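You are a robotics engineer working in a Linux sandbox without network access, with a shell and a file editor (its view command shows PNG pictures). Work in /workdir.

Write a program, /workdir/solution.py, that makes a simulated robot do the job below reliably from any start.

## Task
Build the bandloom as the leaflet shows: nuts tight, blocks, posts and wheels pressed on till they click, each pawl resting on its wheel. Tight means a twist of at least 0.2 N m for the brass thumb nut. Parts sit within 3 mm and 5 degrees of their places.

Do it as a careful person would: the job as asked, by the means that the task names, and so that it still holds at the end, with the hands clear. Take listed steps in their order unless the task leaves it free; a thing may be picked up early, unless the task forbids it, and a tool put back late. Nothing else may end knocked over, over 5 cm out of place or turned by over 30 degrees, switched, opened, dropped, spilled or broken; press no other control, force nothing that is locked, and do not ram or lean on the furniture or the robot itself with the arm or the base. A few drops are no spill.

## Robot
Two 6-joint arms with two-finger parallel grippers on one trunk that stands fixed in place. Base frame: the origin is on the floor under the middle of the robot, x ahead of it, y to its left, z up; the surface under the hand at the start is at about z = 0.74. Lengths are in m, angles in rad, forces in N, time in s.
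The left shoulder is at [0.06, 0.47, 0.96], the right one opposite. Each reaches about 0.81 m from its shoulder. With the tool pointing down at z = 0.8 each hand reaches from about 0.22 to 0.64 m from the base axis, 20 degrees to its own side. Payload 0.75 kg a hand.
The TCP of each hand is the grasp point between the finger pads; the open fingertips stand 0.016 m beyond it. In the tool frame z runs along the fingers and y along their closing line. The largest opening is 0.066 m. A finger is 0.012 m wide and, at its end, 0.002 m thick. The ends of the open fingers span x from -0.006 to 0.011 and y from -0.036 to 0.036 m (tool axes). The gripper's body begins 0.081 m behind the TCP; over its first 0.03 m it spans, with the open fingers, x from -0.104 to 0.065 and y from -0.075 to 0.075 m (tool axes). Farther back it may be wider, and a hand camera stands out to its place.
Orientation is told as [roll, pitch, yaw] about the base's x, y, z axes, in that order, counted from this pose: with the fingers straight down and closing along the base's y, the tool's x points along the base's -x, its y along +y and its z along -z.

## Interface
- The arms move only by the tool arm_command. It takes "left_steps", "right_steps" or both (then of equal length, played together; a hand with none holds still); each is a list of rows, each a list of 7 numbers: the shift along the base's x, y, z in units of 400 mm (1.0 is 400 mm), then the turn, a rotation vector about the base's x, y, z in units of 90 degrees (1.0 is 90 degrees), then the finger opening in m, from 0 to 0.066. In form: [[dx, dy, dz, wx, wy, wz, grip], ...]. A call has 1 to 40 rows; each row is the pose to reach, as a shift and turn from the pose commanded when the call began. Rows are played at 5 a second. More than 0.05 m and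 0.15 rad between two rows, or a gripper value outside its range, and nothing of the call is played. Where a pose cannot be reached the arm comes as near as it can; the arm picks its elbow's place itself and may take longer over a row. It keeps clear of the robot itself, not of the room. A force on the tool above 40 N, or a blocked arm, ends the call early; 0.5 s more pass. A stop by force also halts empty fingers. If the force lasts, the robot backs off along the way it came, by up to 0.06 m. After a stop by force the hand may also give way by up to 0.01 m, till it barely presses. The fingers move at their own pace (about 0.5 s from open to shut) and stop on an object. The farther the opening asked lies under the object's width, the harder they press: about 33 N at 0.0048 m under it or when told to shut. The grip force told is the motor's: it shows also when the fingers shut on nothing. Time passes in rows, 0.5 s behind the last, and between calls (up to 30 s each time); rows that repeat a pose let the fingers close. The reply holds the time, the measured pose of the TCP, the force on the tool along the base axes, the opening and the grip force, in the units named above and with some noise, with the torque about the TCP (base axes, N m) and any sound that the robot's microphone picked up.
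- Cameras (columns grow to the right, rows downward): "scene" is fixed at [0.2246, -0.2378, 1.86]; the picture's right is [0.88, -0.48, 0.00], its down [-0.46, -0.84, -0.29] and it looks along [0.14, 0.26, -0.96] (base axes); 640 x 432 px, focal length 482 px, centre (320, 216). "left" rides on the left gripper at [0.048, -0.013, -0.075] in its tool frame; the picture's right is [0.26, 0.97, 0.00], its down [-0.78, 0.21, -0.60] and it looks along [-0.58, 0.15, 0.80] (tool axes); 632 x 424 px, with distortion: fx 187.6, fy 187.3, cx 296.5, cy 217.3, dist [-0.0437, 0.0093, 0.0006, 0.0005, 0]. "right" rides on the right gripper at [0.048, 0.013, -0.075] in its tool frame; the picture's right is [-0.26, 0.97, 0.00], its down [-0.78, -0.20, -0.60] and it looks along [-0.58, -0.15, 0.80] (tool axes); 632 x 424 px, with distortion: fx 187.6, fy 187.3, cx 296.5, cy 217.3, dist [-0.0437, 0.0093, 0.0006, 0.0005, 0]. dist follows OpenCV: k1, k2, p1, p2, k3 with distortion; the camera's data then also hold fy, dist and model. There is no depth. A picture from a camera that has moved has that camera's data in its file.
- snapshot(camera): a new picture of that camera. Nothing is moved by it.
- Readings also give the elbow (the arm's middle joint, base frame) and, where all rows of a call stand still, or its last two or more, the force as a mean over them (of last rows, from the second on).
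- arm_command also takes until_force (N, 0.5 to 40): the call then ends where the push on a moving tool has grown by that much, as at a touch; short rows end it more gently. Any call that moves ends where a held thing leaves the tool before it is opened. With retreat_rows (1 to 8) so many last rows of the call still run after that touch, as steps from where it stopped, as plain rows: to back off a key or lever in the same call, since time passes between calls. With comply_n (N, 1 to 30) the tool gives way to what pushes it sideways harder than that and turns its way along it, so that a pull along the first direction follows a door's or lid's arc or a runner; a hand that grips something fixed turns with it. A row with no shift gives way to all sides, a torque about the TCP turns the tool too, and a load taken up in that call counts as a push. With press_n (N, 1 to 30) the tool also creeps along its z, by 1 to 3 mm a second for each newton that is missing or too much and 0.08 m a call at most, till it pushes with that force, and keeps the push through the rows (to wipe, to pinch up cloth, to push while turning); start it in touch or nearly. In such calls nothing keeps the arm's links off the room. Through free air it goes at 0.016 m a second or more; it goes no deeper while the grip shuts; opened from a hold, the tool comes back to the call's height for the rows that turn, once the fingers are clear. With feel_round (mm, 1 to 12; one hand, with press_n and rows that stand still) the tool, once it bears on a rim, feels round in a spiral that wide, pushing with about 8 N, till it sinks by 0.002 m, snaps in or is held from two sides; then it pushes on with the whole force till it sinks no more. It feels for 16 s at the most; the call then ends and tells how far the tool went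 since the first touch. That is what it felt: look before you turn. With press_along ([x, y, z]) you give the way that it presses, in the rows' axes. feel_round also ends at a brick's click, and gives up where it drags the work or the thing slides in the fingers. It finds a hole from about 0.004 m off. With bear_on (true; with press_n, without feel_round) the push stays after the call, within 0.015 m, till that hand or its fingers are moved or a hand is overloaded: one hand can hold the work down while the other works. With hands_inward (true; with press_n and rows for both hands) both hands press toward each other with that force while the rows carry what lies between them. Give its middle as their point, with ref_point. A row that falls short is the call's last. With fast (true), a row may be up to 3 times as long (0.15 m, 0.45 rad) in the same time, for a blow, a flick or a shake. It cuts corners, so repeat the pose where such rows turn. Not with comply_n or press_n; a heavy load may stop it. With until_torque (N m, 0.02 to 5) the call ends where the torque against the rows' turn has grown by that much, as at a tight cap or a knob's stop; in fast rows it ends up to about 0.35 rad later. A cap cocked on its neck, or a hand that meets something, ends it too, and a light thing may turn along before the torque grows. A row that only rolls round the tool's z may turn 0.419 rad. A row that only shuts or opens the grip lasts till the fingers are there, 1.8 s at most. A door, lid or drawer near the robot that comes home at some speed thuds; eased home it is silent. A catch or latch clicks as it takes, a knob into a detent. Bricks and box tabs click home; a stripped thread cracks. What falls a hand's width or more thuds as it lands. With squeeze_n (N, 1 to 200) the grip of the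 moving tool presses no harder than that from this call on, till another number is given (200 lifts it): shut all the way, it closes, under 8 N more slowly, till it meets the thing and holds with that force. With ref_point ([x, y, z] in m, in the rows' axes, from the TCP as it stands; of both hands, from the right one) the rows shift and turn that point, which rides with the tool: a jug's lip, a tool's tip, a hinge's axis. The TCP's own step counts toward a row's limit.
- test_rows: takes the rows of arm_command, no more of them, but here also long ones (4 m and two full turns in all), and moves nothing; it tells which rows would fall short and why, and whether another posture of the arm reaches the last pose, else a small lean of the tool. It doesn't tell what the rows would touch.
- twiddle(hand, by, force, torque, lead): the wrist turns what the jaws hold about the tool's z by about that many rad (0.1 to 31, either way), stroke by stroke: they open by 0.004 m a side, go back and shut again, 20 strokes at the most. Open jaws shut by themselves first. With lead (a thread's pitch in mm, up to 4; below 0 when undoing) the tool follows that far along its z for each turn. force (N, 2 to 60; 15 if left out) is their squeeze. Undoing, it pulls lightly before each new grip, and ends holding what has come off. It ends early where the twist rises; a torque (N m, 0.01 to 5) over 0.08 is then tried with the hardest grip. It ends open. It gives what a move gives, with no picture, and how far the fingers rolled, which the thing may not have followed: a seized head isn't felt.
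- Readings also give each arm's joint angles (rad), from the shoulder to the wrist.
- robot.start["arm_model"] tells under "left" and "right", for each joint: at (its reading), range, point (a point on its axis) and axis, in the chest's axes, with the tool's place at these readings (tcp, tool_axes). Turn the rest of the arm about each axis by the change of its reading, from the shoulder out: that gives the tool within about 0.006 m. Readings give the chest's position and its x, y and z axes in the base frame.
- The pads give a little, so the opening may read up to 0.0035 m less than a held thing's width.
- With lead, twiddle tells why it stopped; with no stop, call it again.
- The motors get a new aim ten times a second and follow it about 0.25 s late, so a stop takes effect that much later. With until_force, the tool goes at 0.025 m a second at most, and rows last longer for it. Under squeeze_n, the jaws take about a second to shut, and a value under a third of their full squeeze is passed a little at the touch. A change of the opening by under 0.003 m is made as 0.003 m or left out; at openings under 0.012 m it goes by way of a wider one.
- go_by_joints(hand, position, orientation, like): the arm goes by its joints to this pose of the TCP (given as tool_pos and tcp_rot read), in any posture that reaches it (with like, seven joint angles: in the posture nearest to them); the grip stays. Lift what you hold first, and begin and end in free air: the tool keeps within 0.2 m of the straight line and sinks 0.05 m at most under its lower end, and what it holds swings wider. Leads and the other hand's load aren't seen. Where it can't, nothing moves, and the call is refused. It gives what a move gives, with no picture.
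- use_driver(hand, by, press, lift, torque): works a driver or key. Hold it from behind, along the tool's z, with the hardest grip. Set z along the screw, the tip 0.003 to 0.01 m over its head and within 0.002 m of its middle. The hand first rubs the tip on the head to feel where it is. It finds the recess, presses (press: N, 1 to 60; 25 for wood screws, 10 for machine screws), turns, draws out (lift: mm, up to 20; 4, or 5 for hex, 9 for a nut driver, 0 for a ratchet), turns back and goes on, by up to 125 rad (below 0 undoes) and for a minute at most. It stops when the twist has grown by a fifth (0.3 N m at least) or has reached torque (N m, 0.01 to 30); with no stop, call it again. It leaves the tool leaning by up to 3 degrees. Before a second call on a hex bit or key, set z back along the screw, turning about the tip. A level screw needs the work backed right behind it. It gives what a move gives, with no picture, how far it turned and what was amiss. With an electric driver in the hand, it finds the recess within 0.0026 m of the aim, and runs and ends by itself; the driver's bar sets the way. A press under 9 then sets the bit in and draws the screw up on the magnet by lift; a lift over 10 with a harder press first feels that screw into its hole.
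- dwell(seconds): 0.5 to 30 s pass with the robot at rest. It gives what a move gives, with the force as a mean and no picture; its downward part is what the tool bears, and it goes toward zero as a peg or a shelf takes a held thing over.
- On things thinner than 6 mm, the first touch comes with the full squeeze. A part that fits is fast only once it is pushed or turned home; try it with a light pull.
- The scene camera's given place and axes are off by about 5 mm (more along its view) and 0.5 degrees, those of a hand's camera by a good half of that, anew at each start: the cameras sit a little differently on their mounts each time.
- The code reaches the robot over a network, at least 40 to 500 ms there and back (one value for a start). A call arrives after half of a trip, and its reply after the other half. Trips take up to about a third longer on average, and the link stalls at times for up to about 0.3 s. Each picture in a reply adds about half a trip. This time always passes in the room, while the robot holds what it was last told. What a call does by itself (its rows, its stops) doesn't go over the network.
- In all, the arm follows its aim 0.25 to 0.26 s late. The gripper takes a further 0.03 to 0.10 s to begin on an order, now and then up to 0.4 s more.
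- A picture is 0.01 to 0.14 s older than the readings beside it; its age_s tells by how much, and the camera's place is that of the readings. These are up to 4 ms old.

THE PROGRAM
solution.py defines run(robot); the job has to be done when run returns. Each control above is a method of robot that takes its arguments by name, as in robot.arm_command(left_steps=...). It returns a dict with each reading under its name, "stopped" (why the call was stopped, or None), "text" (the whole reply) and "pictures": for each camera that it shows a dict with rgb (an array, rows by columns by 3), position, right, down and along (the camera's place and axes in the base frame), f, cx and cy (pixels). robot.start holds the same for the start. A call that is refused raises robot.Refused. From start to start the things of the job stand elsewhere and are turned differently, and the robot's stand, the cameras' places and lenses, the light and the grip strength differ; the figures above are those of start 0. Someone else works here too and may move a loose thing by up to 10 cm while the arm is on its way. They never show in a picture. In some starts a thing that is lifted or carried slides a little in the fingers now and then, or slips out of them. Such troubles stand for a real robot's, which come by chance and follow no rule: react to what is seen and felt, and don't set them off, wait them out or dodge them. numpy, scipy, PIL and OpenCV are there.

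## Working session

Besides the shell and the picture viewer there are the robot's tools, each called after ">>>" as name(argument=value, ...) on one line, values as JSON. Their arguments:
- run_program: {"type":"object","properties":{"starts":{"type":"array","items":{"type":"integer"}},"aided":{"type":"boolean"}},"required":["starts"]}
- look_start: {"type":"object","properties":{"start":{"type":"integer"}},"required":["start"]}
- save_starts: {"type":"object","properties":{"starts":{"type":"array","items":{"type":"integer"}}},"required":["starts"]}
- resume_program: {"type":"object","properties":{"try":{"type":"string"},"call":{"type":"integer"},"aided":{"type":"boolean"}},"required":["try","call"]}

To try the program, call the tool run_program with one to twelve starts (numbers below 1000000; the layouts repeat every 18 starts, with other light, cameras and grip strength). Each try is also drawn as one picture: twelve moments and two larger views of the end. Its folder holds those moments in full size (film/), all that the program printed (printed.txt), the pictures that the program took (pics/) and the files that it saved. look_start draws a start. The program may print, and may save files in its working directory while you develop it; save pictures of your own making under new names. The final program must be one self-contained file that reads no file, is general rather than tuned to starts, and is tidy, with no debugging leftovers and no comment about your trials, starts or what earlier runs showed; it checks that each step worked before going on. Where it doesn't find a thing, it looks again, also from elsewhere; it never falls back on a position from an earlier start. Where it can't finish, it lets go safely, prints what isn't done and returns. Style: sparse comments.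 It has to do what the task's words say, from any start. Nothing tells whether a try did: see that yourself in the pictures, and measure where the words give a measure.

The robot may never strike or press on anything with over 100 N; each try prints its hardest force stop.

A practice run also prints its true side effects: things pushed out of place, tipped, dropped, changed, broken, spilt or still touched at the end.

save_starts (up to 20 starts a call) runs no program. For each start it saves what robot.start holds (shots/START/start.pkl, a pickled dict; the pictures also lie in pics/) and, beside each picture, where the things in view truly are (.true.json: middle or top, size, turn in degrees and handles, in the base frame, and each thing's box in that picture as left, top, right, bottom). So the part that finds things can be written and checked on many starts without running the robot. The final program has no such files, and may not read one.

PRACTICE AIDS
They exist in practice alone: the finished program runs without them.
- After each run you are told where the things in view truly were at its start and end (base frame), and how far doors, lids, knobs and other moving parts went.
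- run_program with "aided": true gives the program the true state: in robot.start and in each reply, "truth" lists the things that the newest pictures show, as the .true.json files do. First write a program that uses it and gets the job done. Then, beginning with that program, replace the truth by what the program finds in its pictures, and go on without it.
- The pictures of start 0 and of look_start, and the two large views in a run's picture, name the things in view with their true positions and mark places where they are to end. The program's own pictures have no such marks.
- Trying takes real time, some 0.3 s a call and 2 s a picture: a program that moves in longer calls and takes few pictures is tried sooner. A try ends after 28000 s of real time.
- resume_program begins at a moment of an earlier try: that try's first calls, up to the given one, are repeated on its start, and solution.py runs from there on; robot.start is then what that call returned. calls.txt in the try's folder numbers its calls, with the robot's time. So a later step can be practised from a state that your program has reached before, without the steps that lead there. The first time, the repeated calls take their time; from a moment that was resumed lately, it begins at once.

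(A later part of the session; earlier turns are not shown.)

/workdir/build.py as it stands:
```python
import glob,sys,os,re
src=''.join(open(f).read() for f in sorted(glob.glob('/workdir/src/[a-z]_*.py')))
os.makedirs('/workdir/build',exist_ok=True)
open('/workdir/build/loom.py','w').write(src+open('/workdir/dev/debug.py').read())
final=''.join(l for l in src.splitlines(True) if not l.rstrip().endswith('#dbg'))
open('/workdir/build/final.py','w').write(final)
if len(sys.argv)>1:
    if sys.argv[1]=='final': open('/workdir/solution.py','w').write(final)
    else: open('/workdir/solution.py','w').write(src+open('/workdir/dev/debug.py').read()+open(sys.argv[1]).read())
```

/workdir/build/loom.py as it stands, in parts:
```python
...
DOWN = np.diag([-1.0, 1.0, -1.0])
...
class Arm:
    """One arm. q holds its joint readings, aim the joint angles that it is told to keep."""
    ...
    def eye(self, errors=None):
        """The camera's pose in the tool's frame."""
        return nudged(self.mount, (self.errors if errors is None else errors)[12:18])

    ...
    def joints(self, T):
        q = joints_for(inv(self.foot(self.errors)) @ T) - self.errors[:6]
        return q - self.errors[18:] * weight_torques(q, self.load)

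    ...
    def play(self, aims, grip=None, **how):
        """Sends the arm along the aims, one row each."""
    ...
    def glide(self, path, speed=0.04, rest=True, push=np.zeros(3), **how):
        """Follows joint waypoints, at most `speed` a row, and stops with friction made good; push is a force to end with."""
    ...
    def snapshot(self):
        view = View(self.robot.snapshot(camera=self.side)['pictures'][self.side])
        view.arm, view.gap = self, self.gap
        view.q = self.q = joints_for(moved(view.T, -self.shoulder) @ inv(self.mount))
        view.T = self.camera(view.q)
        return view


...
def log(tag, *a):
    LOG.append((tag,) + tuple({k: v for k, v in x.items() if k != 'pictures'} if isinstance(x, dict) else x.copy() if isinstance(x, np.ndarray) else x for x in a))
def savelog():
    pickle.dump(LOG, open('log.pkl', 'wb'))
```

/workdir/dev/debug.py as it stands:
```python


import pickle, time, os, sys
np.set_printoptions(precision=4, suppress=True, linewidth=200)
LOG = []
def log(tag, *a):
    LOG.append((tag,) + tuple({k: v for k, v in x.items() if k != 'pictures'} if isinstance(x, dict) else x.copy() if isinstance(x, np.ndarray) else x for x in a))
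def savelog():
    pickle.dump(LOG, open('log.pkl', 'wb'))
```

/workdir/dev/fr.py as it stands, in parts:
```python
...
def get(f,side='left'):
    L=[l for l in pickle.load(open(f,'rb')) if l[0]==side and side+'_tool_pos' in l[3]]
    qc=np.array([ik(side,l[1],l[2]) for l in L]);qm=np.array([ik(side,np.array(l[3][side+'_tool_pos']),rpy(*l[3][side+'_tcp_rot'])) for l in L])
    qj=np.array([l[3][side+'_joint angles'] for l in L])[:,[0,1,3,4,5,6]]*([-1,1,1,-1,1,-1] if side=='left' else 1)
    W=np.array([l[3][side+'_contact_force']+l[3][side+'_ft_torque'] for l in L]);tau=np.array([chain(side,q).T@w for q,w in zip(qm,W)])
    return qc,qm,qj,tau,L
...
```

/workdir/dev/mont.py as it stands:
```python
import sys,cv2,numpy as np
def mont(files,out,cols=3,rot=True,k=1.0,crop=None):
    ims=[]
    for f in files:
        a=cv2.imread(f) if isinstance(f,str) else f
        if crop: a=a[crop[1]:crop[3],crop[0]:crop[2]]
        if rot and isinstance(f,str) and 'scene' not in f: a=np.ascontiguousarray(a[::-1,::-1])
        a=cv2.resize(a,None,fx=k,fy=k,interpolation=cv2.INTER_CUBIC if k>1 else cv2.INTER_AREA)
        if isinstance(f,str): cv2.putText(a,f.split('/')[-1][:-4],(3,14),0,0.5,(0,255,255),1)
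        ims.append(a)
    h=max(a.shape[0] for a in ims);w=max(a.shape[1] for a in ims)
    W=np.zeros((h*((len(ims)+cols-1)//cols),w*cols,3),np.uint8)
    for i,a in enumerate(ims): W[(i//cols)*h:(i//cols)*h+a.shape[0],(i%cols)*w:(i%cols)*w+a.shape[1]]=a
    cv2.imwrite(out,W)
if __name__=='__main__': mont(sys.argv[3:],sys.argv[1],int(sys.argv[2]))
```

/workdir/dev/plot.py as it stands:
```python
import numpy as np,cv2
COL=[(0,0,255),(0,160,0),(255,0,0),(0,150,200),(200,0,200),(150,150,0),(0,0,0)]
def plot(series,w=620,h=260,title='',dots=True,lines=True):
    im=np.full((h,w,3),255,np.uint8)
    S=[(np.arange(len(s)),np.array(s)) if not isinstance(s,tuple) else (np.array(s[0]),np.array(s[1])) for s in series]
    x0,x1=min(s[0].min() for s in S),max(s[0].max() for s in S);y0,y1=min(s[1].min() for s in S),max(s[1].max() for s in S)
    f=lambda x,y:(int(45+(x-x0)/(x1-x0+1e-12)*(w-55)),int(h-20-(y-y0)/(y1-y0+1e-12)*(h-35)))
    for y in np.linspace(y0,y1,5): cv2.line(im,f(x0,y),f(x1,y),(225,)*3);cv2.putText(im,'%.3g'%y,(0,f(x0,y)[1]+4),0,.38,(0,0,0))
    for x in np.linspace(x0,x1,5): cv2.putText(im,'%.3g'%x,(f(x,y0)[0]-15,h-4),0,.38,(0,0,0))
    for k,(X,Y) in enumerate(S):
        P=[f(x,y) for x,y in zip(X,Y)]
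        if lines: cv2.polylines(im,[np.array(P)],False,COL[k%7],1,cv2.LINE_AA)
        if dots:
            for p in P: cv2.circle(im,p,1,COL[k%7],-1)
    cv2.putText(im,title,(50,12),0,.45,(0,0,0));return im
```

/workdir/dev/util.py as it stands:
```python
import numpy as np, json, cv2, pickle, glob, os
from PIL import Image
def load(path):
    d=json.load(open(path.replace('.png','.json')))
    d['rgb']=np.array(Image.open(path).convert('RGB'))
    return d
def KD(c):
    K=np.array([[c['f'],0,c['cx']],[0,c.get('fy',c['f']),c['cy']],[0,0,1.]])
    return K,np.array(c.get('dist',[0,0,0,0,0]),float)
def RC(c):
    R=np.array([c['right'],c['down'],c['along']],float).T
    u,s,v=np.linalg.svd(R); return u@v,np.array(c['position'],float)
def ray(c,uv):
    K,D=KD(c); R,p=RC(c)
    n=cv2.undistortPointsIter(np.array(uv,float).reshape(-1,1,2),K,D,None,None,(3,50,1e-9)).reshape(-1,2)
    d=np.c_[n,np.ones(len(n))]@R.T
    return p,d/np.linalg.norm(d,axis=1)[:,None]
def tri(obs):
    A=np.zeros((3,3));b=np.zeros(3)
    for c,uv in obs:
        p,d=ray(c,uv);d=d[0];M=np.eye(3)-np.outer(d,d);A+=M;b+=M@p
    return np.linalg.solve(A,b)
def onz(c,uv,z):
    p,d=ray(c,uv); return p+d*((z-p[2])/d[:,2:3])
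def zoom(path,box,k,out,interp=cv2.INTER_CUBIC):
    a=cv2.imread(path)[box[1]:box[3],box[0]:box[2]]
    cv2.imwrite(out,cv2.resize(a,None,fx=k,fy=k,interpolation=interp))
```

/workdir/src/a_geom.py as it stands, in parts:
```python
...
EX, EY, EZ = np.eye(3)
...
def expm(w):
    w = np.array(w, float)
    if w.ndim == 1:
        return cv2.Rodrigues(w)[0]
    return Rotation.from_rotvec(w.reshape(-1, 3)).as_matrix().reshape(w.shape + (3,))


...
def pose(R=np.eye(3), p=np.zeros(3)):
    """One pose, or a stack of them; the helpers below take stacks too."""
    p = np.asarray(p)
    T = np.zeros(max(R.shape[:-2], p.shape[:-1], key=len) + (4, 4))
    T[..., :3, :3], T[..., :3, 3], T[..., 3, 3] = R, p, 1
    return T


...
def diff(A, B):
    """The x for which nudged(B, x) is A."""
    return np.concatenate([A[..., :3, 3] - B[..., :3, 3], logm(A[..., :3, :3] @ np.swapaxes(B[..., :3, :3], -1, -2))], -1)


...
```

View /workdir/pics/m.png

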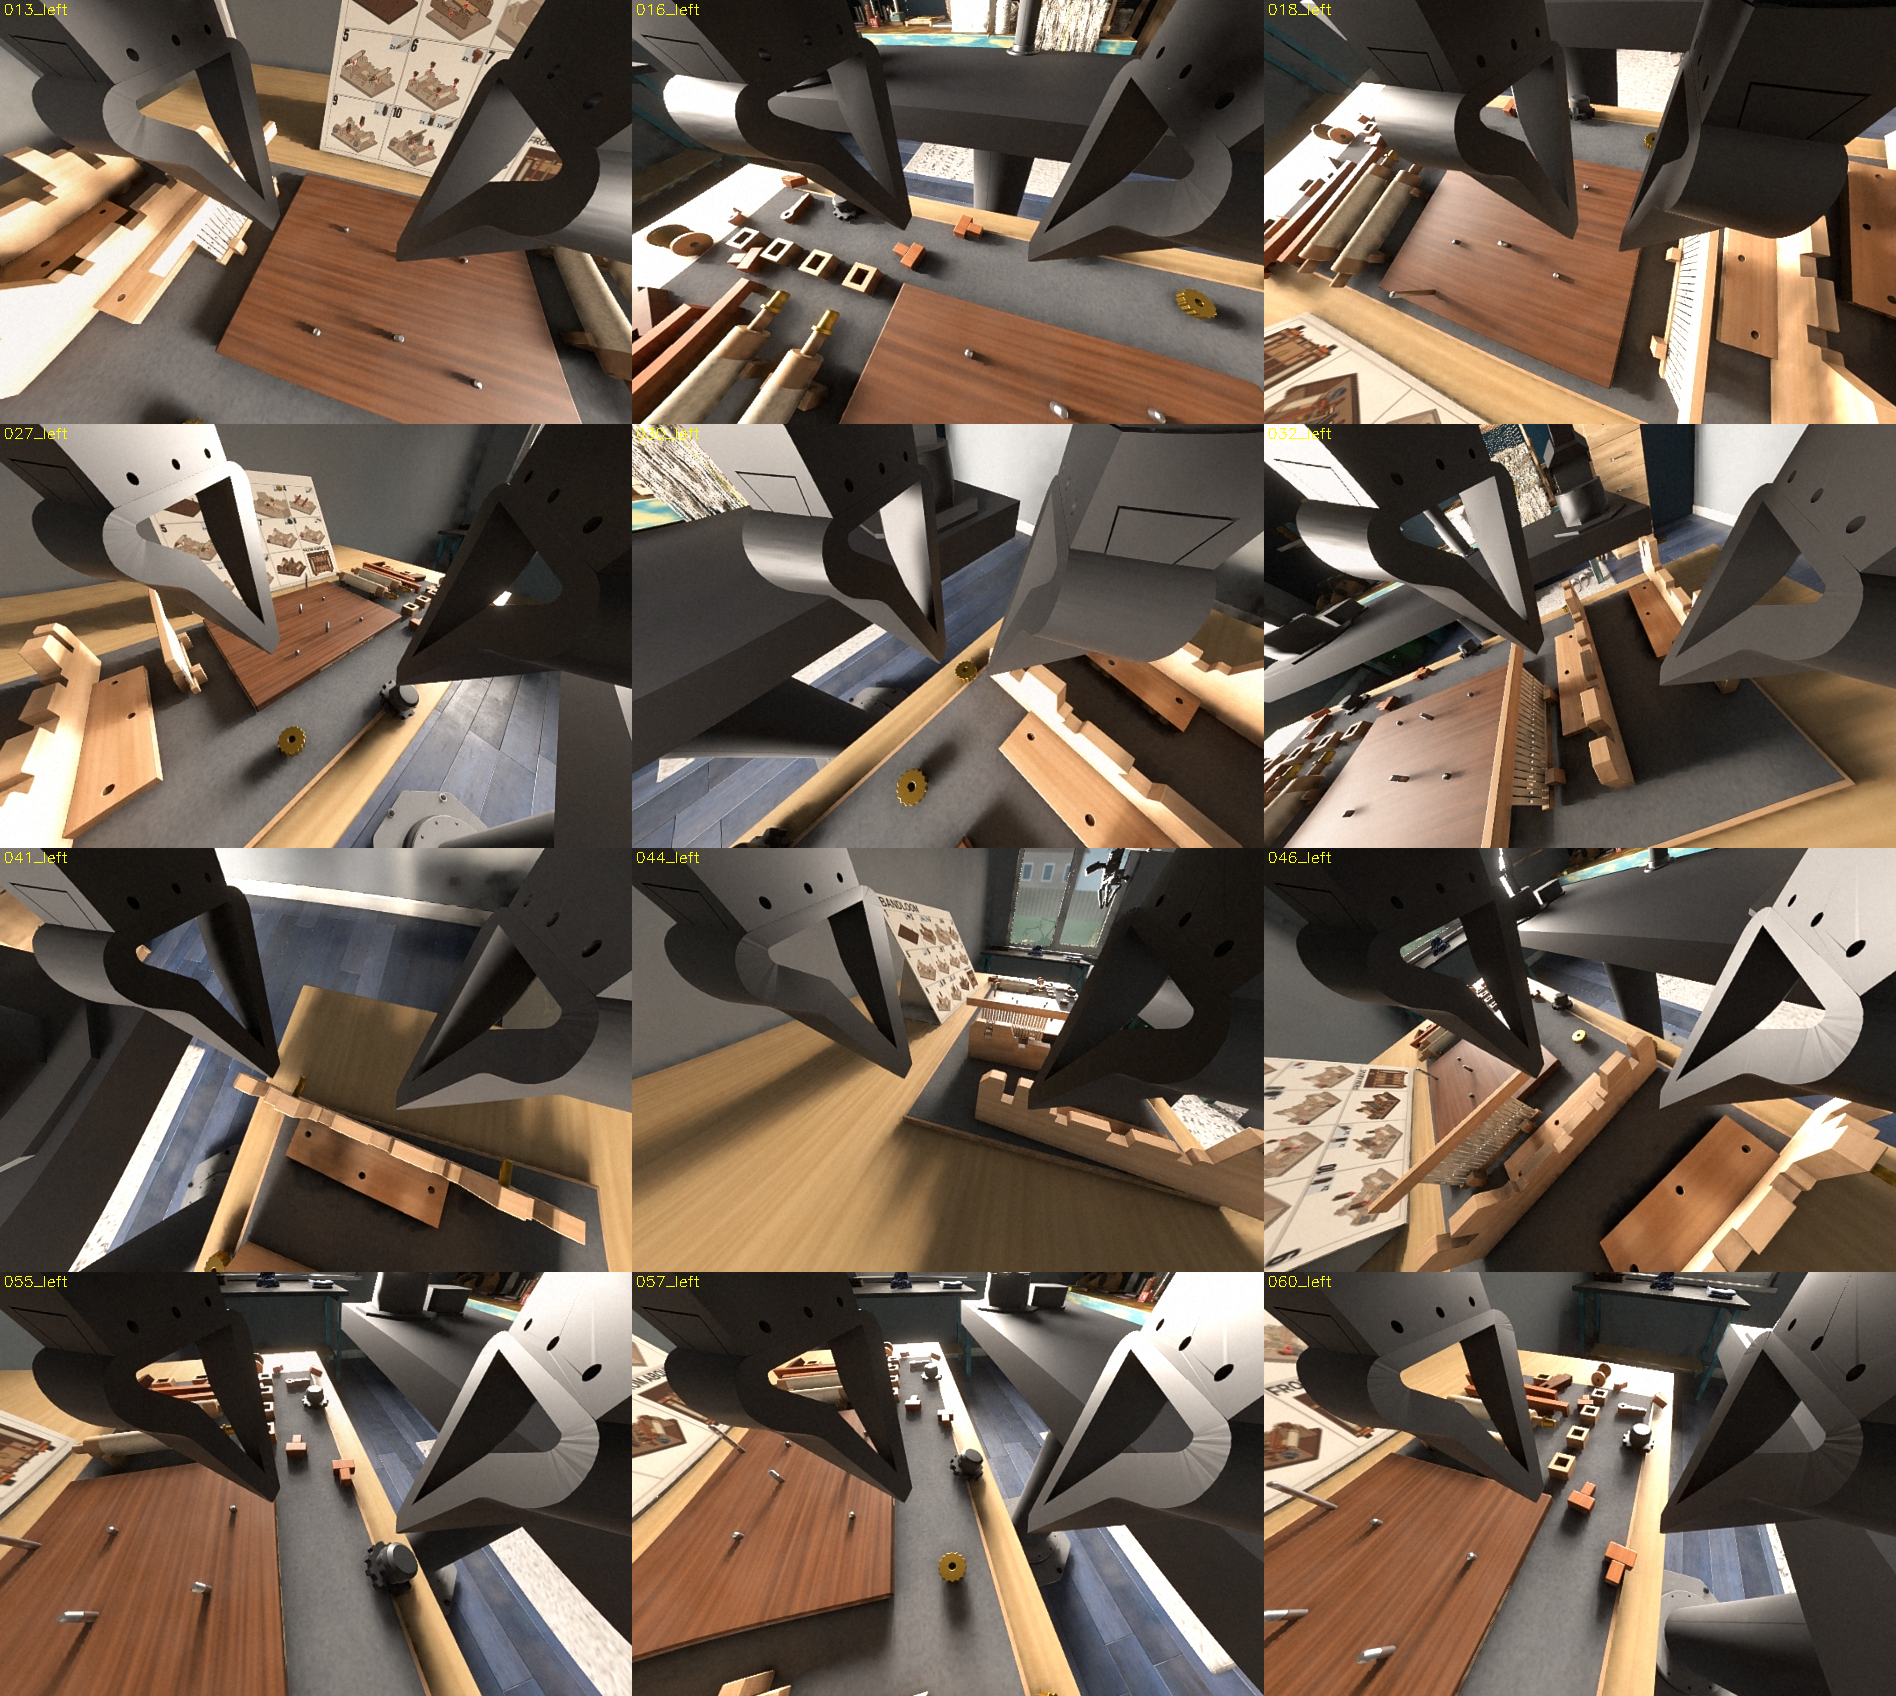

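```bash
cd /workdir/dev && cat exp3.py exp2.py | head -60; python - <<'E'
from lib import *
np.set_printoptions(precision=1)
L=pickle.load(open('../runs/012_start0/log.pkl','rb'))
I=[i for i,l in enumerate(L) if l[0]=='settle']
for i in I[1:6]:
    S=L[i-6:i];q0=S[-1][3]
    print()
    for a,b in zip([S[0]]+S,S): print((b[3]-q0)*1e3,'aim',(b[2]-S[-1][2])*1e3,'dt %.1f'%(b[4]['clock']-a[4]['clock']))
E
```

```text
def run(robot):
    L=Arm(robot,'left');Rr=Arm(robot,'right')
    gj(robot,Rr,[0.25,-0.47,1.05],rpy(0,0,0))
    p0,R=np.array([0.42,0.2,0.93]),rpy(0,0,-.6);u=np.array([0,0,1.])
    for name,d in (('z',-u),('t',np.array([.6,.8,0]))):
      for st in (.1,.3,1,3):
        gj(robot,L,p0-d*.05,R);path(robot,L,[(p0-d*z,R) for z in (.04,.035,.03,.026,.023,.021,.02)],'x')
        for k in range(16): path(robot,L,[(L.p+d*st*1e-3,R)],'%s%g'%(name,st))
    for n in (3,10,30):
        for k in range(8):
            gj(robot,L,p0+u*.04,R);gj(robot,L,p0+u*.01,R)
            path(robot,L,[(p0+u*z,R) for z in np.linspace(.01,0,n+1)[1:]],'n%d'%n)
    for st in (.001,.003,.01):
        gj(robot,L,p0,R)
        for k in range(14): path(robot,L,[(p0,Rz(st)@L.R)],'r%g'%st)
    savelog()
def run(robot):
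    rng=np.random.default_rng(1)
    L=Arm(robot,'left');Rr=Arm(robot,'right')
    gj(robot,Rr,[0.25,-0.47,1.05],rpy(0,0,0))
    p0,R=np.array([0.42,0.2,0.93]),rpy(0,0,-.6)
    gj(robot,L,p0,R);q0=ik('left',p0,R);u=np.array([0,0,1.])
    for k in range(20): path(robot,L,[(p0,R)],'zero1')
    for k in range(12): path(robot,L,[(p0,R)]*6,'zero6')
    for k in range(20): path(robot,L,[(p0+u*1e-5*(k%2),R)],'tiny')
    for k in range(12): path(robot,L,[(p0+u*.03,R),(p0+u*.015,R),(p0,R)],'down')
    for k in range(12): path(robot,L,[(p0+u*.03,R),(p0+u*.015,R),(p0,R)]+[(p0,R)]*3,'downhold')
    for k in range(12): path(robot,L,[(p0+u*z,R) for z in (.03,.02,.015,.01,.007,.005,.003,.002,.001,0)],'downslow')
    amp=np.array([12,26,18,8,6,10])*1e-3
    for k in range(12):
        path(robot,L,[fk('left',q0+rng.normal(size=6)*.012)],'x')
        path(robot,L,[fk('left',q0+amp*a) for a in (.4,1.1,1.1,0,-1,-1,0,.8,.8,-.7,-.7,.6,.6,-.5,-.5,0)],'dither')
    for k in range(12): gj(robot,L,p0+u*.03,R);LOG[-1][3]['tag']='x';gj(robot,L,p0,R)
    for k in range(12):
        path(robot,L,[(p0+u*.02,R)],'x');path(robot,L,[(p0,R)],'until',until_force=20)
    for k in range(8):
        path(robot,L,[(p0+u*.02,R)],'x');path(robot,L,[(p0,R)],'comply',comply_n=10)
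    for k in range(10):
        rec(L,robot.snapshot(camera='left') if k<3 else robot.dwell(seconds=.5),'dwell')
    savelog()
    pass

[ 3.4  5.9  0.9  5.3 -3.2  5.6] aim [-0.3  1.2  0.9  5.  -2.9 -3.8] dt 0.0
[ 3.2  4.9  1.1  4.8 -4.5 10.5] aim [-0.3  1.2  0.9  5.  -2.9 -3.8] dt 1.4
[2.8 3.5 0.4 6.8 0.  1.3] aim [-0.2  0.3  0.5  3.3 -1.4 -3.6] dt 1.4
[ 2.7  1.9  0.4  2.2 -2.3  3.8] aim [ 0.  -0.4  0.3  1.2 -0.9 -1.2] dt 1.4
[ 4.8 -1.6  0.  -1.6  2.2 13.7] aim [ 0.3 -0.6  0.1  0.1  0.1  0.6] dt 1.4
[0. 0. 0. 0. 0. 0.] aim [0. 0. 0. 0. 0. 0.] dt 1.4

[ -6.2   4.1  -3.9 -12.8  -1.    2.1] aim [ 0.   0.5  1.2 -3.2  2.   4.6] dt 0.0
[ 0.2 -2.3  2.4 -7.   1.9  5.5] aim [ 0.   0.5  1.2 -3.2  2.   4.6] dt 1.6
[ 0.1  1.4  0.8 -3.   0.   5.9] aim [ 0.   1.   0.6 -1.8  1.   3.5] dt 1.4
[ 0.2  0.4  1.1 -4.1 -3.6  7.5] aim [ 0.   0.5  0.4 -1.4  0.4  2.3] dt 1.4
[ 1.2  0.7  0.2 -3.7  0.3  3.9] aim [ 0.   0.3  0.1 -0.6  0.7  0.7] dt 1.4
[0. 0. 0. 0. 0. 0.] aim [0. 0. 0. 0. 0. 0.] dt 1.4

[-6.8 -3.4  2.1  2.5 -3.9  3.6] aim [-0.5 -1.3  1.2 -0.2 -5.4  0.2] dt 0.0
[ -2.1  -3.7   2.6   0.1 -11.5  -3.1] aim [-0.5 -1.3  1.2 -0.2 -5.4  0.2] dt 1.4
[  0.3  -3.5   3.4   3.5 -12.3   5.5] aim [ 0.1 -0.8  0.9 -0.1 -3.4  1.2] dt 1.4
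[ 0.5 -3.6  3.5 -5.1 -7.1 -2.8] aim [ 0.  -0.3  0.4 -0.7 -1.2  0.1] dt 1.4
[ 0.4 -0.3  0.8  3.3 -4.3  5.1] aim [ 0.   0.3 -0.1  0.6 -0.3  1. ] dt 1.4
[0. 0. 0. 0. 0. 0.] aim [0. 0. 0. 0. 0. 0.] dt 1.4

[ 1.5 -2.4 15.9  5.  -8.9 -7.8] aim [-0.1  0.2  0.6  1.4  2.   0.3] dt 0.0
[-0.  -1.7 24.5  1.8 -7.5  5.1] aim [-0.1  0.2  0.6  1.4  2.   0.3] dt 1.4
[  0.1   4.9  19.7   3.1 -15.4   2.9] aim [-0.1  0.9 -1.2  1.1  1.2 -0.6] dt 1.4
[-0.2  0.6 12.1  2.6 -5.5 -0.7] aim [-0.1 -0.1 -1.9  0.6  2.2 -1. ] dt 1.4
[-0.3  0.8 13.8  1.2 -7.9 -0.3] aim [-0.1 -0.  -0.7  0.1  0.8 -0.4] dt 1.4
[0. 0. 0. 0. 0. 0.] aim [0. 0. 0. 0. 0. 0.] dt 1.4

[  0.4   3.5   9.3  -3.9 -11.3  -0. ] aim [-0.4  1.6  1.8  0.2 -4.1 -0.8] dt 0.0
[ 0.8  3.2  4.5 -2.7 -7.6  0.2] aim [-0.4  1.6  1.8  0.2 -4.1 -0.8] dt 1.4
[ -0.3   2.6   1.6  -2.2 -12.7   0. ] aim [-0.4  0.8  1.3  0.3 -3.7 -0.7] dt 1.4
[ -0.1   0.2   9.1  -2.  -16.3  -0.3] aim [-0.3  0.1  1.4  0.3 -2.  -0.5] dt 1.4
[-0.2 -0.1  1.6  0.9 -4.  -0.2] aim [-0.2  0.  -0.1  0.3  0.4 -0.2] dt 1.4
[0. 0. 0. 0. 0. 0.] aim [0. 0. 0. 0. 0. 0.] dt 1.4
```

```bash
cd /workdir/dev && cat > t.py <<'E'
from fr import *
ims=[]
for run in ('009','010'):
    qc,qm,qj,tau,L=get('../runs/%s_start0/log.pkl'%run)
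    tags=[l[3].get('tag') for l in L]
    for tag in dict.fromkeys(tags):
        if tag in('x','gj',None): continue
        k=[i for i,t in enumerate(tags) if t==tag]
        if len(k)<5: continue
        e=(qm-qc)[k]*1e3;e-=e.mean(0)
        ep=np.array([np.array(L[i][3]['left_tool_pos'])-L[i][1] for i in k])*1e3
        print(run,tag.ljust(9),'joint sd',e.std(0).round(1),'step sd',np.diff(e,axis=0).std(0).round(1),'pos sd',ep.std(0).round(2),'step',np.diff(ep,axis=0).std(0).round(2),'dt %.1f'%np.median(np.diff([L[i][3]['clock'] for i in k])))
        if tag in('zero1','tiny','z0.1','z0.3','z1','z3','t0.1','t1','r0.001','r0.003','n30','downslow'): ims.append(plot(list(e.T),title=tag,h=230))
mont(ims,'../pics/m.png',3)
E
python t.py
```

```text
009 zero1     joint sd [0.4 1.2 1.4 0.1 0.9 0.7] step sd [0.1 0.6 0.8 0.  1.1 0.5] pos sd [0.25 0.35 0.87] step [0.06 0.07 0.15] dt 0.8
009 zero6     joint sd [0.5 0.5 1.2 0.  1.  0.5] step sd [0.2 0.5 0.8 0.  1.  0.2] pos sd [0.07 0.29 0.44] step [0.06 0.09 0.1 ] dt 1.8
009 tiny      joint sd [0.1 0.1 0.5 0.  0.6 0.1] step sd [0.1 0.1 0.1 0.  0.1 0.1] pos sd [0.02 0.07 0.18] step [0.02 0.04 0.05] dt 0.8
009 down      joint sd [0.3 2.5 4.4 0.5 3.3 0.5] step sd [0.4 2.1 5.4 0.7 4.8 0.7] pos sd [0.65 0.56 1.15] step [0.71 0.63 1.71] dt 1.2
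009 downhold  joint sd [0.6 2.7 7.1 1.5 4.4 1. ] step sd [0.4 2.  9.3 0.9 6.4 0.7] pos sd [0.99 0.75 1.5 ] step [1.23 0.92 2.29] dt 1.8
009 downslow  joint sd [0.2 1.6 1.9 0.1 1.2 0.2] step sd [0.2 1.8 3.  0.1 2.1 0.2] pos sd [0.36 0.27 0.52] step [0.55 0.41 0.84] dt 2.6
009 dither    joint sd [2.  3.7 6.1 1.4 3.3 2.1] step sd [ 2.8  6.5 12.   2.3  3.9  2.9] pos sd [1.49 1.38 1.44] step [2.9  2.29 2.08] dt 4.6
009 until     joint sd [0.3 2.  4.  0.1 2.7 1. ] step sd [0.3 0.8 4.5 0.1 2.9 1.2] pos sd [0.71 0.47 0.86] step [0.68 0.51 1.36] dt 2.2
009 comply    joint sd [0.3 4.8 6.7 0.1 2.2 0.5] step sd [0.3 1.3 5.  0.1 3.2 0.7] pos sd [1.3  0.84 0.93] step [0.73 0.62 1.3 ] dt 1.6
009 dwell     joint sd [0.1 0.6 0.9 0.1 0.8 0.1] step sd [0.1 0.6 1.2 0.  1.3 0.1] pos sd [0.19 0.15 0.4 ] step [0.09 0.1  0.17] dt 1.1
010 z0.1      joint sd [0.4 0.4 2.  0.1 1.5 0.8] step sd [0.2 0.6 1.  0.  1.3 0.3] pos sd [0.23 0.35 0.61] step [0.05 0.08 0.17] dt 0.8
010 z0.3      joint sd [0.2 0.5 1.3 0.1 1.7 0.2] step sd [0.2 0.6 1.7 0.1 2.2 0.2] pos sd [0.24 0.17 0.32] step [0.21 0.16 0.4 ] dt 0.8
010 z1        joint sd [0.4 1.1 1.7 0.  1.4 0.4] step sd [0.4 0.7 1.2 0.  1.4 0.4] pos sd [0.22 0.21 0.65] step [0.19 0.22 0.5 ] dt 0.8
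010 z3        joint sd [0.2 1.1 2.3 0.  1.7 0.2] step sd [0.3 1.8 2.5 0.  1.7 0.3] pos sd [0.29 0.2  0.6 ] step [0.39 0.27 0.63] dt 0.8
010 t0.1      joint sd [0.5 1.2 0.9 0.4 2.5 0.5] step sd [0.6 0.7 1.  0.3 1.7 0.6] pos sd [0.22 0.32 0.66] step [0.2  0.22 0.07] dt 0.8
010 t0.3      joint sd [0.6 0.8 1.4 0.2 1.5 0.7] step sd [0.7 0.7 1.1 0.2 1.2 0.8] pos sd [0.27 0.27 0.38] step [0.3  0.23 0.07] dt 0.8
010 t1        joint sd [0.9 0.5 0.7 0.7 1.2 0.9] step sd [1.2 0.5 0.8 0.5 1.1 1.2] pos sd [0.3  0.37 0.15] step [0.35 0.44 0.12] dt 0.8
010 t3        joint sd [1.6 1.7 2.8 0.9 2.1 2. ] step sd [1.4 0.5 0.8 0.8 0.6 1.5] pos sd [0.44 0.6  0.11] step [0.33 0.55 0.14] dt 0.8
010 n3        joint sd [0.5 1.5 2.3 0.  1.4 0.7] step sd [0.4 2.5 3.2 0.  1.7 0.6] pos sd [0.42 0.36 0.34] step [0.74 0.45 0.53] dt 3.1
010 n10       joint sd [0.3 1.1 1.4 0.  1.6 0.3] step sd [0.4 1.2 2.3 0.1 2.6 0.4] pos sd [0.29 0.07 0.53] step [0.37 0.12 0.95] dt 4.5
010 n30       joint sd [0.2 1.2 1.7 0.  1.8 0.6] step sd [0.3 2.  3.1 0.1 3.4 0.6] pos sd [0.24 0.23 0.44] step [0.39 0.34 0.69] dt 8.5
010 r0.001    joint sd [0.2 0.4 1.3 1.  1.1 1.9] step sd [0.2 0.4 0.7 0.6 1.1 1.4] pos sd [0.12 0.33 0.44] step [0.14 0.06 0.06] dt 0.8
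010 r0.003    joint sd [0.3 0.8 0.8 1.8 0.8 3.8] step sd [0.4 0.6 1.  2.1 1.1 3.3] pos sd [0.23 0.25 0.43] step [0.21 0.25 0.13] dt 0.8
010 r0.01     joint sd [0.4 0.7 1.1 1.2 3.9 3. ] step sd [0.6 0.9 1.2 1.9 4.4 5. ] pos sd [0.53 0.54 0.28] step [0.65 0.76 0.2 ] dt 0.8
```

View /workdir/pics/m.png

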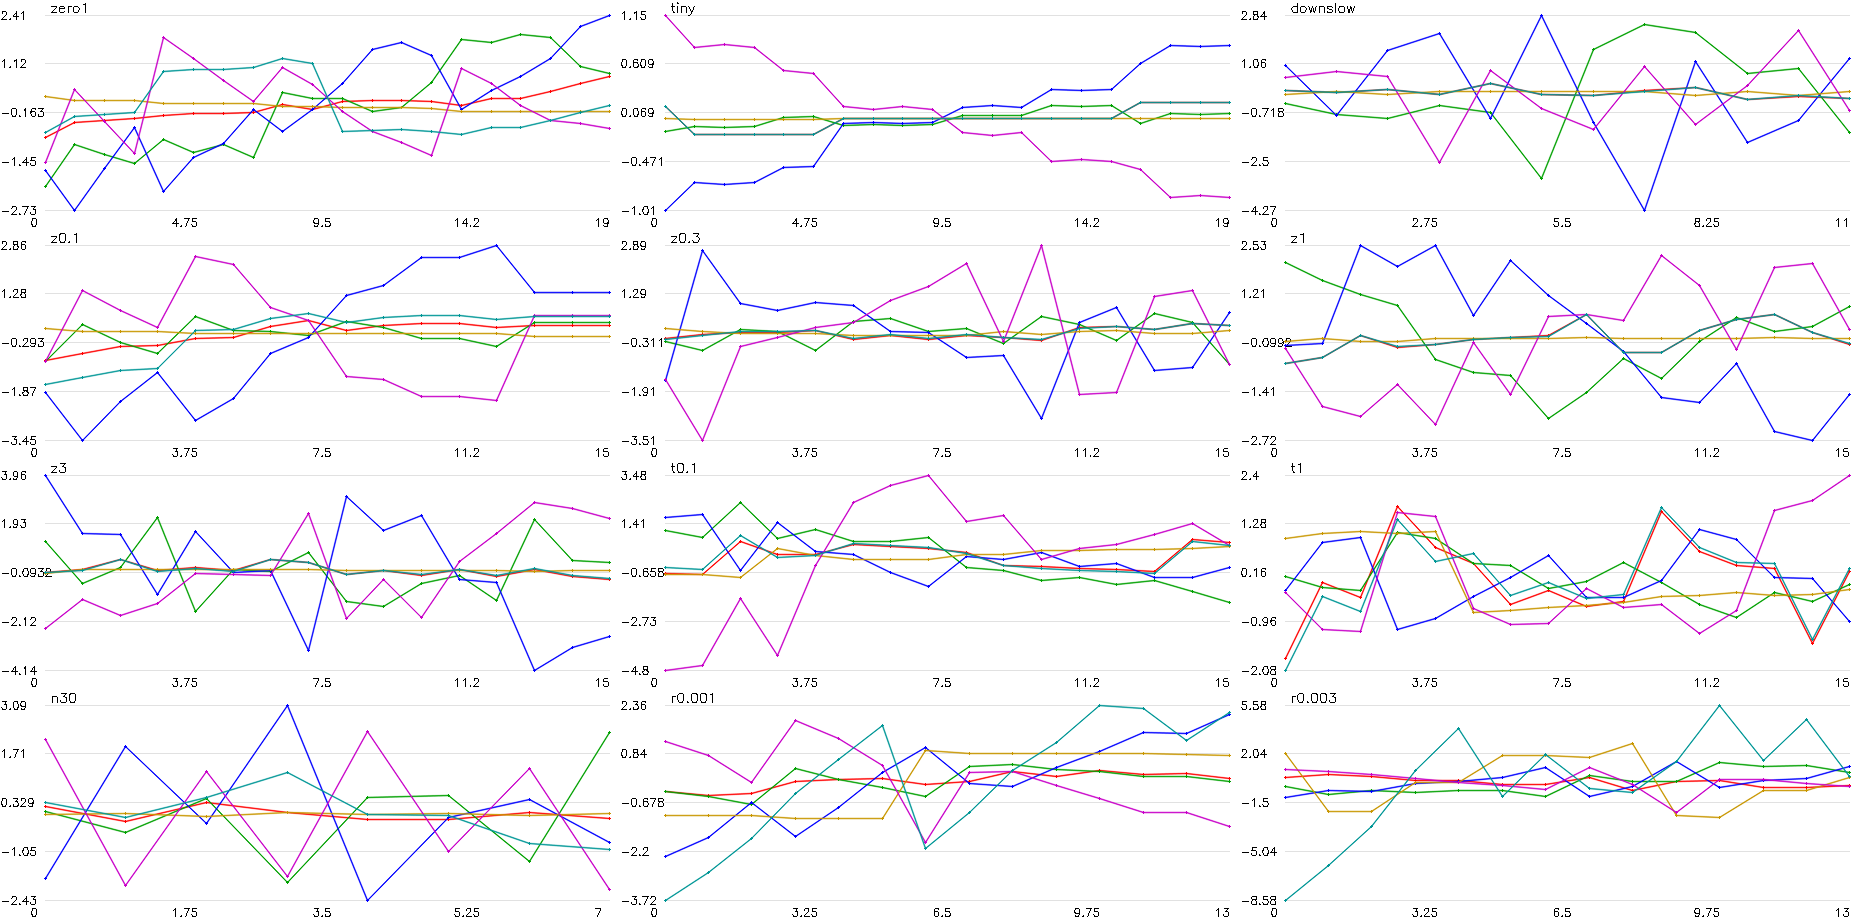

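```bash
cd /workdir && cat > dev/x_noise.py <<'E'

def run(robot):
    L, R = arms = [Arm(robot, s) for s in ('left', 'right')]
    R.glide([R.joints(pose(DOWN, (0.25, -0.5, 1.1)))])
    q0 = L.joints(pose(expm(EZ * -.6) @ DOWN, (0.42, 0.2, 0.93)))
    def rec(tag, snap=True):
        q = L.q.copy()
        if snap: L.snapshot()
        log('rec', tag, L.aim, q, L.q)
    for j, st, rows in ((0, .001, 1), (0, .004, 1), (0, .004, 8), (2, .001, 1), (2, .004, 8), (5, .002, 1), (1, .002, 1)):
        L.glide([q0]); e = np.eye(6)[j]
        L.play([L.aim + e * x for x in np.linspace(0, .025, 10)])
        for k in range(22):
            L.play([L.aim + e * st * x for x in np.linspace(0, 1, rows + 1)[1:]]); rec('j%d %g %d' % (j, st, rows))
    savelog()
E
python build.py dev/x_noise.py
```

```text
(no output)
```

>>> run_program(starts=[0])

```text
start 0: the program ran to its end; ended at 245 s after 323 calls; force stops 0; side effects: none; picture: runs/013_start0/film.png
truly, at the start (base frame, m): band loom base middle [0.53, 0.092, 0.779], turned -90.0 degrees; eared loom side middle [0.431, 0.501, 0.793], turned 174.0 degrees; plain loom side middle [0.495, 0.367, 0.786], turned 180.0 degrees; notched brace middle [0.559, -0.226, 0.76], turned 0.0 degrees; round warp beam middle [0.558, -0.109, 0.771], turned -90.0 degrees; notched brace middle [0.593, -0.264, 0.76], turned -4.0 degrees; round warp beam middle [0.558, -0.171, 0.771], turned -90.0 degrees; orange pawl middle [0.357, -0.269, 0.755], turned 180.0 degrees; orange pawl middle [0.394, -0.363, 0.752], turned -107.0 degrees; white rigid heddle middle [0.555, 0.289, 0.794], turned -90.0 degrees; yellow weft bobbin middle [0.444, -0.389, 0.755], turned 178.0 degrees; brass thumb nut middle [0.359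, 0.233, 0.756], turned 171.0 degrees; brass thumb nut middle [0.311, 0.344, 0.749], turned 175.0 degrees; black ratchet wheel middle [0.313, 0.107, 0.762], turned 105.0 degrees; black ratchet wheel middle [0.334, -0.192, 0.763], turned -144.0 degrees; bearing block middle [0.38, -0.073, 0.756], turned 170.0 degrees
truly, at the end (base frame, m): band loom base middle [0.53, 0.092, 0.779], turned -90.0 degrees; eared loom side middle [0.431, 0.501, 0.793], turned 174.0 degrees; plain loom side middle [0.495, 0.367, 0.786], turned 180.0 degrees; notched brace middle [0.559, -0.226, 0.76], turned 0.0 degrees; round warp beam middle [0.558, -0.109, 0.771], turned -90.0 degrees; notched brace middle [0.593, -0.264, 0.76], turned -4.0 degrees; round warp beam middle [0.558, -0.171, 0.771], turned -90.0 degrees; orange pawl middle [0.357, -0.269, 0.755], turned 180.0 degrees; orange pawl middle [0.394, -0.363, 0.752], turned -107.0 degrees; white rigid heddle middle [0.555, 0.289, 0.794], turned -90.0 degrees; yellow weft bobbin middle [0.444, -0.389, 0.755], turned 178.0 degrees; brass thumb nut middle [0.359, 0.233, 0.756], turned 171.0 degrees; brass thumb nut middle [0.311, 0.344, 0.749], turned 175.0 degrees; black ratchet wheel middle [0.313, 0.107, 0.762], turned 105.0 degrees; black ratchet wheel middle [0.334, -0.192, 0.763], turned -144.0 degrees; bearing block middle [0.38, -0.073, 0.756], turned 170.0 degrees
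```

```bash
cd /workdir/dev && cat > t.py <<'E'
from lib import *
from plot import plot
L=[l for l in pickle.load(open(sorted(glob.glob('../runs/*/log.pkl'))[-1],'rb')) if l[0]=='rec'];ims=[]
for tag in dict.fromkeys(l[1] for l in L):
    A=np.array([l[2] for l in L if l[1]==tag]);Q=np.array([l[4] for l in L if l[1]==tag]);j=int(tag[1])
    e=(Q-A)*1e3;ims.append(plot(list((e-e.mean(0)).T),title=tag,h=260))
    print(tag,(np.diff(Q[:,j])*1e3).round(1))
mont(ims,'../pics/m.png',3)
E
python t.py
```

```text
j0 0.001 1 [3.3 0.3 0.2 3.8 1.9 0.2 0.2 1.3 0.1 0.1 1.  1.4 0.9 0.9 0.7 0.4 0.9 1.1 5.3 0.  0.1]
j0 0.004 1 [-0.   4.   2.4  8.9  2.2  1.3  5.2  2.3  9.3  4.3  2.3  5.2  4.7  2.3  4.6  4.5  0.2  4.3  5.8  3.2  4.9]
j0 0.004 8 [5.  0.6 8.1 2.  4.8 2.9 5.  0.6 7.3 3.4 2.8 3.5 6.6 2.2 3.  4.9 3.3 3.1 3.4 5.7 2.6]
j2 0.001 1 [ 0.4  0.2  1.9  0.4  5.6  0.2  3.4  2.1  0.1  0.6  0.2  1.4 -0.   0.1 -1.6  2.7  0.4  0.6  0.1 -1.8  0.7]
j2 0.004 8 [4.3 6.4 4.9 0.1 1.7 3.4 5.2 4.3 7.3 0.1 7.5 4.1 5.7 3.7 1.  6.1 3.1 3.4 2.7 0.8 6.1]
j5 0.002 1 [ 0.6  0.6  0.3 -0.1  0.3 15.9  0.  -0.1  0.1  9.1 -0.1 -0.1 -0.   0.   2.   0.2  6.7  0.2  0.1 -0.4  0.2]
j1 0.002 1 [ 1.8  6.2  0.3  0.4 -0.4  0.   3.2  1.1  5.2  0.6  3.3  1.9  0.8  2.6  0.2  0.3  3.3  3.2  0.3  5.7  0. ]
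```

View /workdir/pics/m.png

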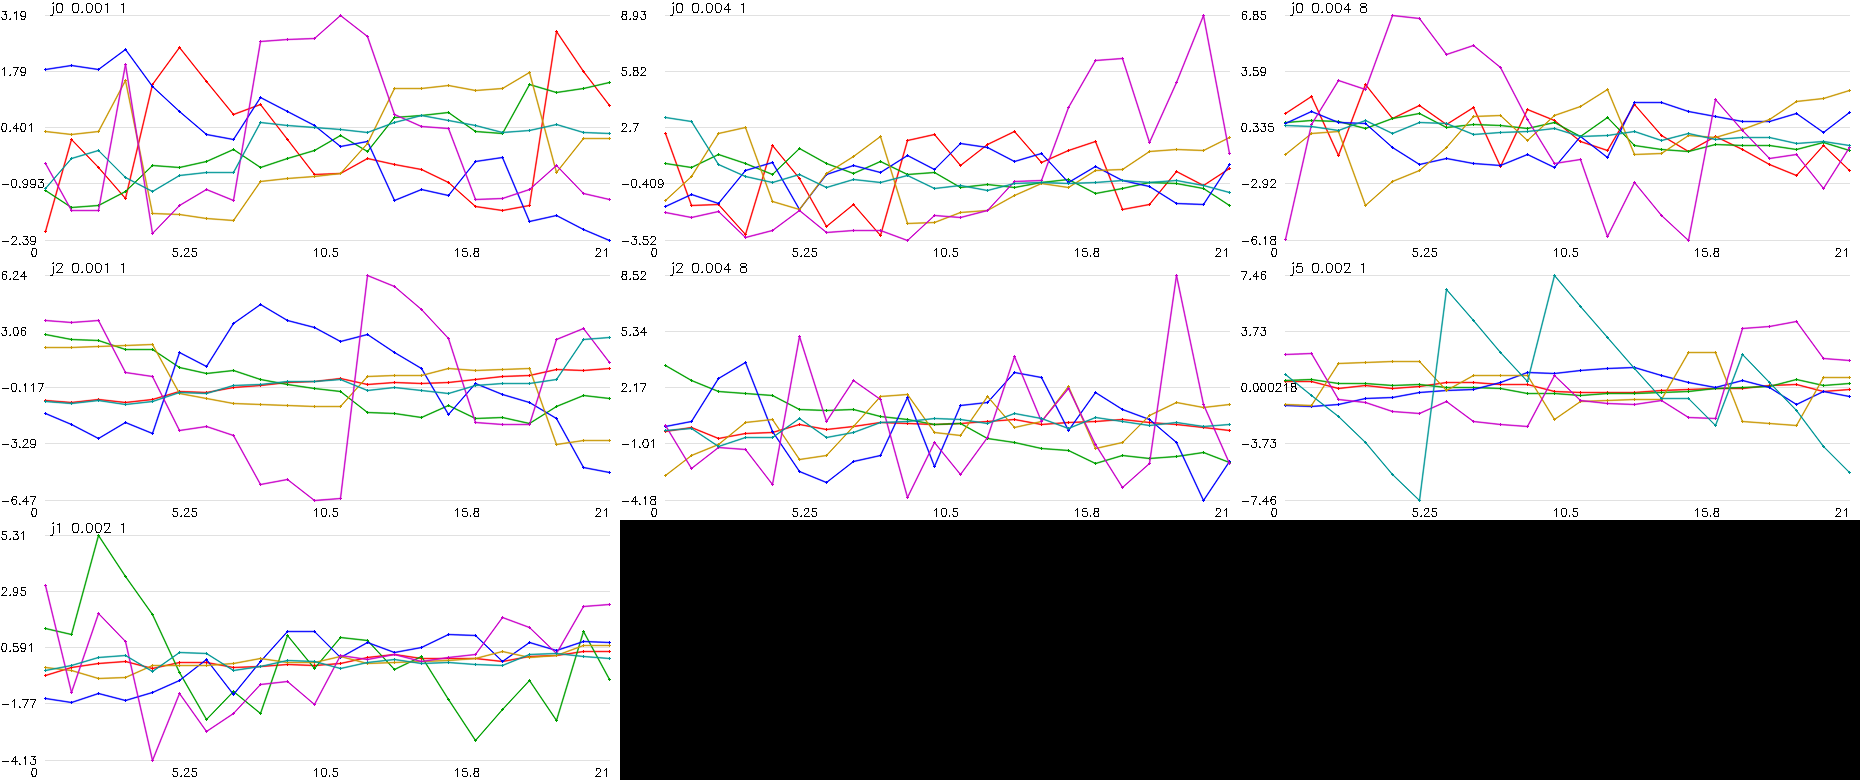

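```bash
cd /workdir && cat > dev/x_noise.py <<'E'

def run(robot):
    L, R = arms = [Arm(robot, s) for s in ('left', 'right')]
    R.glide([R.joints(pose(DOWN, (0.25, -0.5, 1.1)))])
    qa = L.joints(pose(expm(EZ * -.6) @ DOWN, (0.42, 0.2, 0.93)))
    qb = L.joints(pose(expm(EZ * -.6) @ expm(EY * -.7) @ DOWN, (0.5, 0.15, 0.93)))
    E = np.eye(6)
    for name, q0, d, rows, how in (('q1 .1', qa, E[0] * .0001, 1, {}), ('q1 .5', qa, E[0] * .0005, 1, {}), ('q1 3', qa, E[0] * .003, 1, {}), ('q1 3 slow', qa, E[0] * .003, 10, {}),
                             ('q2 3', qa, E[1] * .003, 1, {}), ('q6 1', qa, E[5] * .001, 1, {}), ('tilt q1 .5', qb, E[0] * .0005, 1, {}), ('tilt q1 3', qb, E[0] * .003, 1, {}),
                             ('fast q1 3', qa, E[0] * .003, 1, dict(fast=True)), ('until q1 3', qa, E[0] * .003, 1, dict(until_force=30)), ('comply q1 3', qa, E[0] * .003, 1, dict(comply_n=25))):
        L.glide([q0]); a = L.aim.copy()
        for k in range(30):
            L.play(np.linspace(L.aim, a + d * (k % 2 - .5), rows + 1)[1:], **how); log('rec', name, L.aim, L.q, L.q)
    savelog()
E
python build.py dev/x_noise.py
```

```text
(no output)
```

>>> run_program(starts=[0])

```text
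start 0: the program ran to its end; ended at 344 s after 342 calls; force stops 0; side effects: none; picture: runs/014_start0/film.png
truly, at the start (base frame, m): band loom base middle [0.53, 0.092, 0.779], turned -90.0 degrees; eared loom side middle [0.431, 0.501, 0.793], turned 174.0 degrees; plain loom side middle [0.495, 0.367, 0.786], turned 180.0 degrees; notched brace middle [0.559, -0.226, 0.76], turned 0.0 degrees; round warp beam middle [0.558, -0.109, 0.771], turned -90.0 degrees; notched brace middle [0.593, -0.264, 0.76], turned -4.0 degrees; round warp beam middle [0.558, -0.171, 0.771], turned -90.0 degrees; orange pawl middle [0.357, -0.269, 0.755], turned 180.0 degrees; orange pawl middle [0.394, -0.363, 0.752], turned -107.0 degrees; white rigid heddle middle [0.555, 0.289, 0.794], turned -90.0 degrees; yellow weft bobbin middle [0.444, -0.389, 0.755], turned 178.0 degrees; brass thumb nut middle [0.359, 0.233, 0.756], turned 171.0 degrees; brass thumb nut middle [0.311, 0.344, 0.749], turned 175.0 degrees; black ratchet wheel middle [0.313, 0.107, 0.762], turned 105.0 degrees; black ratchet wheel middle [0.334, -0.192, 0.763], turned -144.0 degrees; bearing block middle [0.38, -0.073, 0.756], turned 170.0 degrees
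truly, at the end (base frame, m): band loom base middle [0.53, 0.092, 0.779], turned -90.0 degrees; eared loom side middle [0.431, 0.501, 0.793], turned 174.0 degrees; plain loom side middle [0.495, 0.367, 0.786], turned 180.0 degrees; notched brace middle [0.559, -0.226, 0.76], turned 0.0 degrees; round warp beam middle [0.558, -0.109, 0.771], turned -90.0 degrees; notched brace middle [0.593, -0.264, 0.76], turned -4.0 degrees; round warp beam middle [0.558, -0.171, 0.771], turned -90.0 degrees; orange pawl middle [0.357, -0.269, 0.755], turned 180.0 degrees; orange pawl middle [0.394, -0.363, 0.752], turned -107.0 degrees; white rigid heddle middle [0.555, 0.289, 0.794], turned -90.0 degrees; yellow weft bobbin middle [0.444, -0.389, 0.755], turned 178.0 degrees; brass thumb nut middle [0.359, 0.233, 0.756], turned 171.0 degrees; brass thumb nut middle [0.311, 0.344, 0.749], turned 175.0 degrees; black ratchet wheel middle [0.313, 0.107, 0.762], turned 105.0 degrees; black ratchet wheel middle [0.334, -0.192, 0.763], turned -144.0 degrees; bearing block middle [0.38, -0.073, 0.756], turned 170.0 degrees
```

```bash
cd /workdir/dev && cat > t.py <<'E'
from lib import *
from plot import plot
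L=[l for l in pickle.load(open(sorted(glob.glob('../runs/*/log.pkl'))[-1],'rb')) if l[0]=='rec'];ims=[]
for tag in dict.fromkeys(l[1] for l in L):
    A=np.array([l[2] for l in L if l[1]==tag]);Q=np.array([l[4] for l in L if l[1]==tag])
    e=Q*1e3;ims.append(plot(list((e-e.mean(0)).T),title=tag,h=240))
    print(tag.ljust(12),np.diff(e,axis=0).std(0).round(1))
mont(ims,'../pics/m.png',3)
E
python t.py
```

```text
q1 .1        [0.1 0.4 0.6 0.6 1.3 0.4]
q1 .5        [0.1 0.2 0.2 0.2 0.4 0.2]
q1 3         [0.1 0.1 0.3 0.1 1.  0.1]
q1 3 slow    [0.2 0.3 0.5 0.5 1.4 0.2]
q2 3         [0.1 0.2 0.3 0.2 2.  0.1]
q6 1         [0.1 0.1 0.2 0.2 0.5 0.1]
tilt q1 .5   [0.2 0.1 0.3 1.5 0.6 0.8]
tilt q1 3    [0.1 0.1 0.3 3.6 0.5 1.5]
fast q1 3    [0.1 0.3 0.5 0.2 1.  0.2]
until q1 3   [0.1 0.2 0.4 0.2 0.9 0.1]
comply q1 3  [0.1 0.1 0.2 0.7 0.8 0.2]
```

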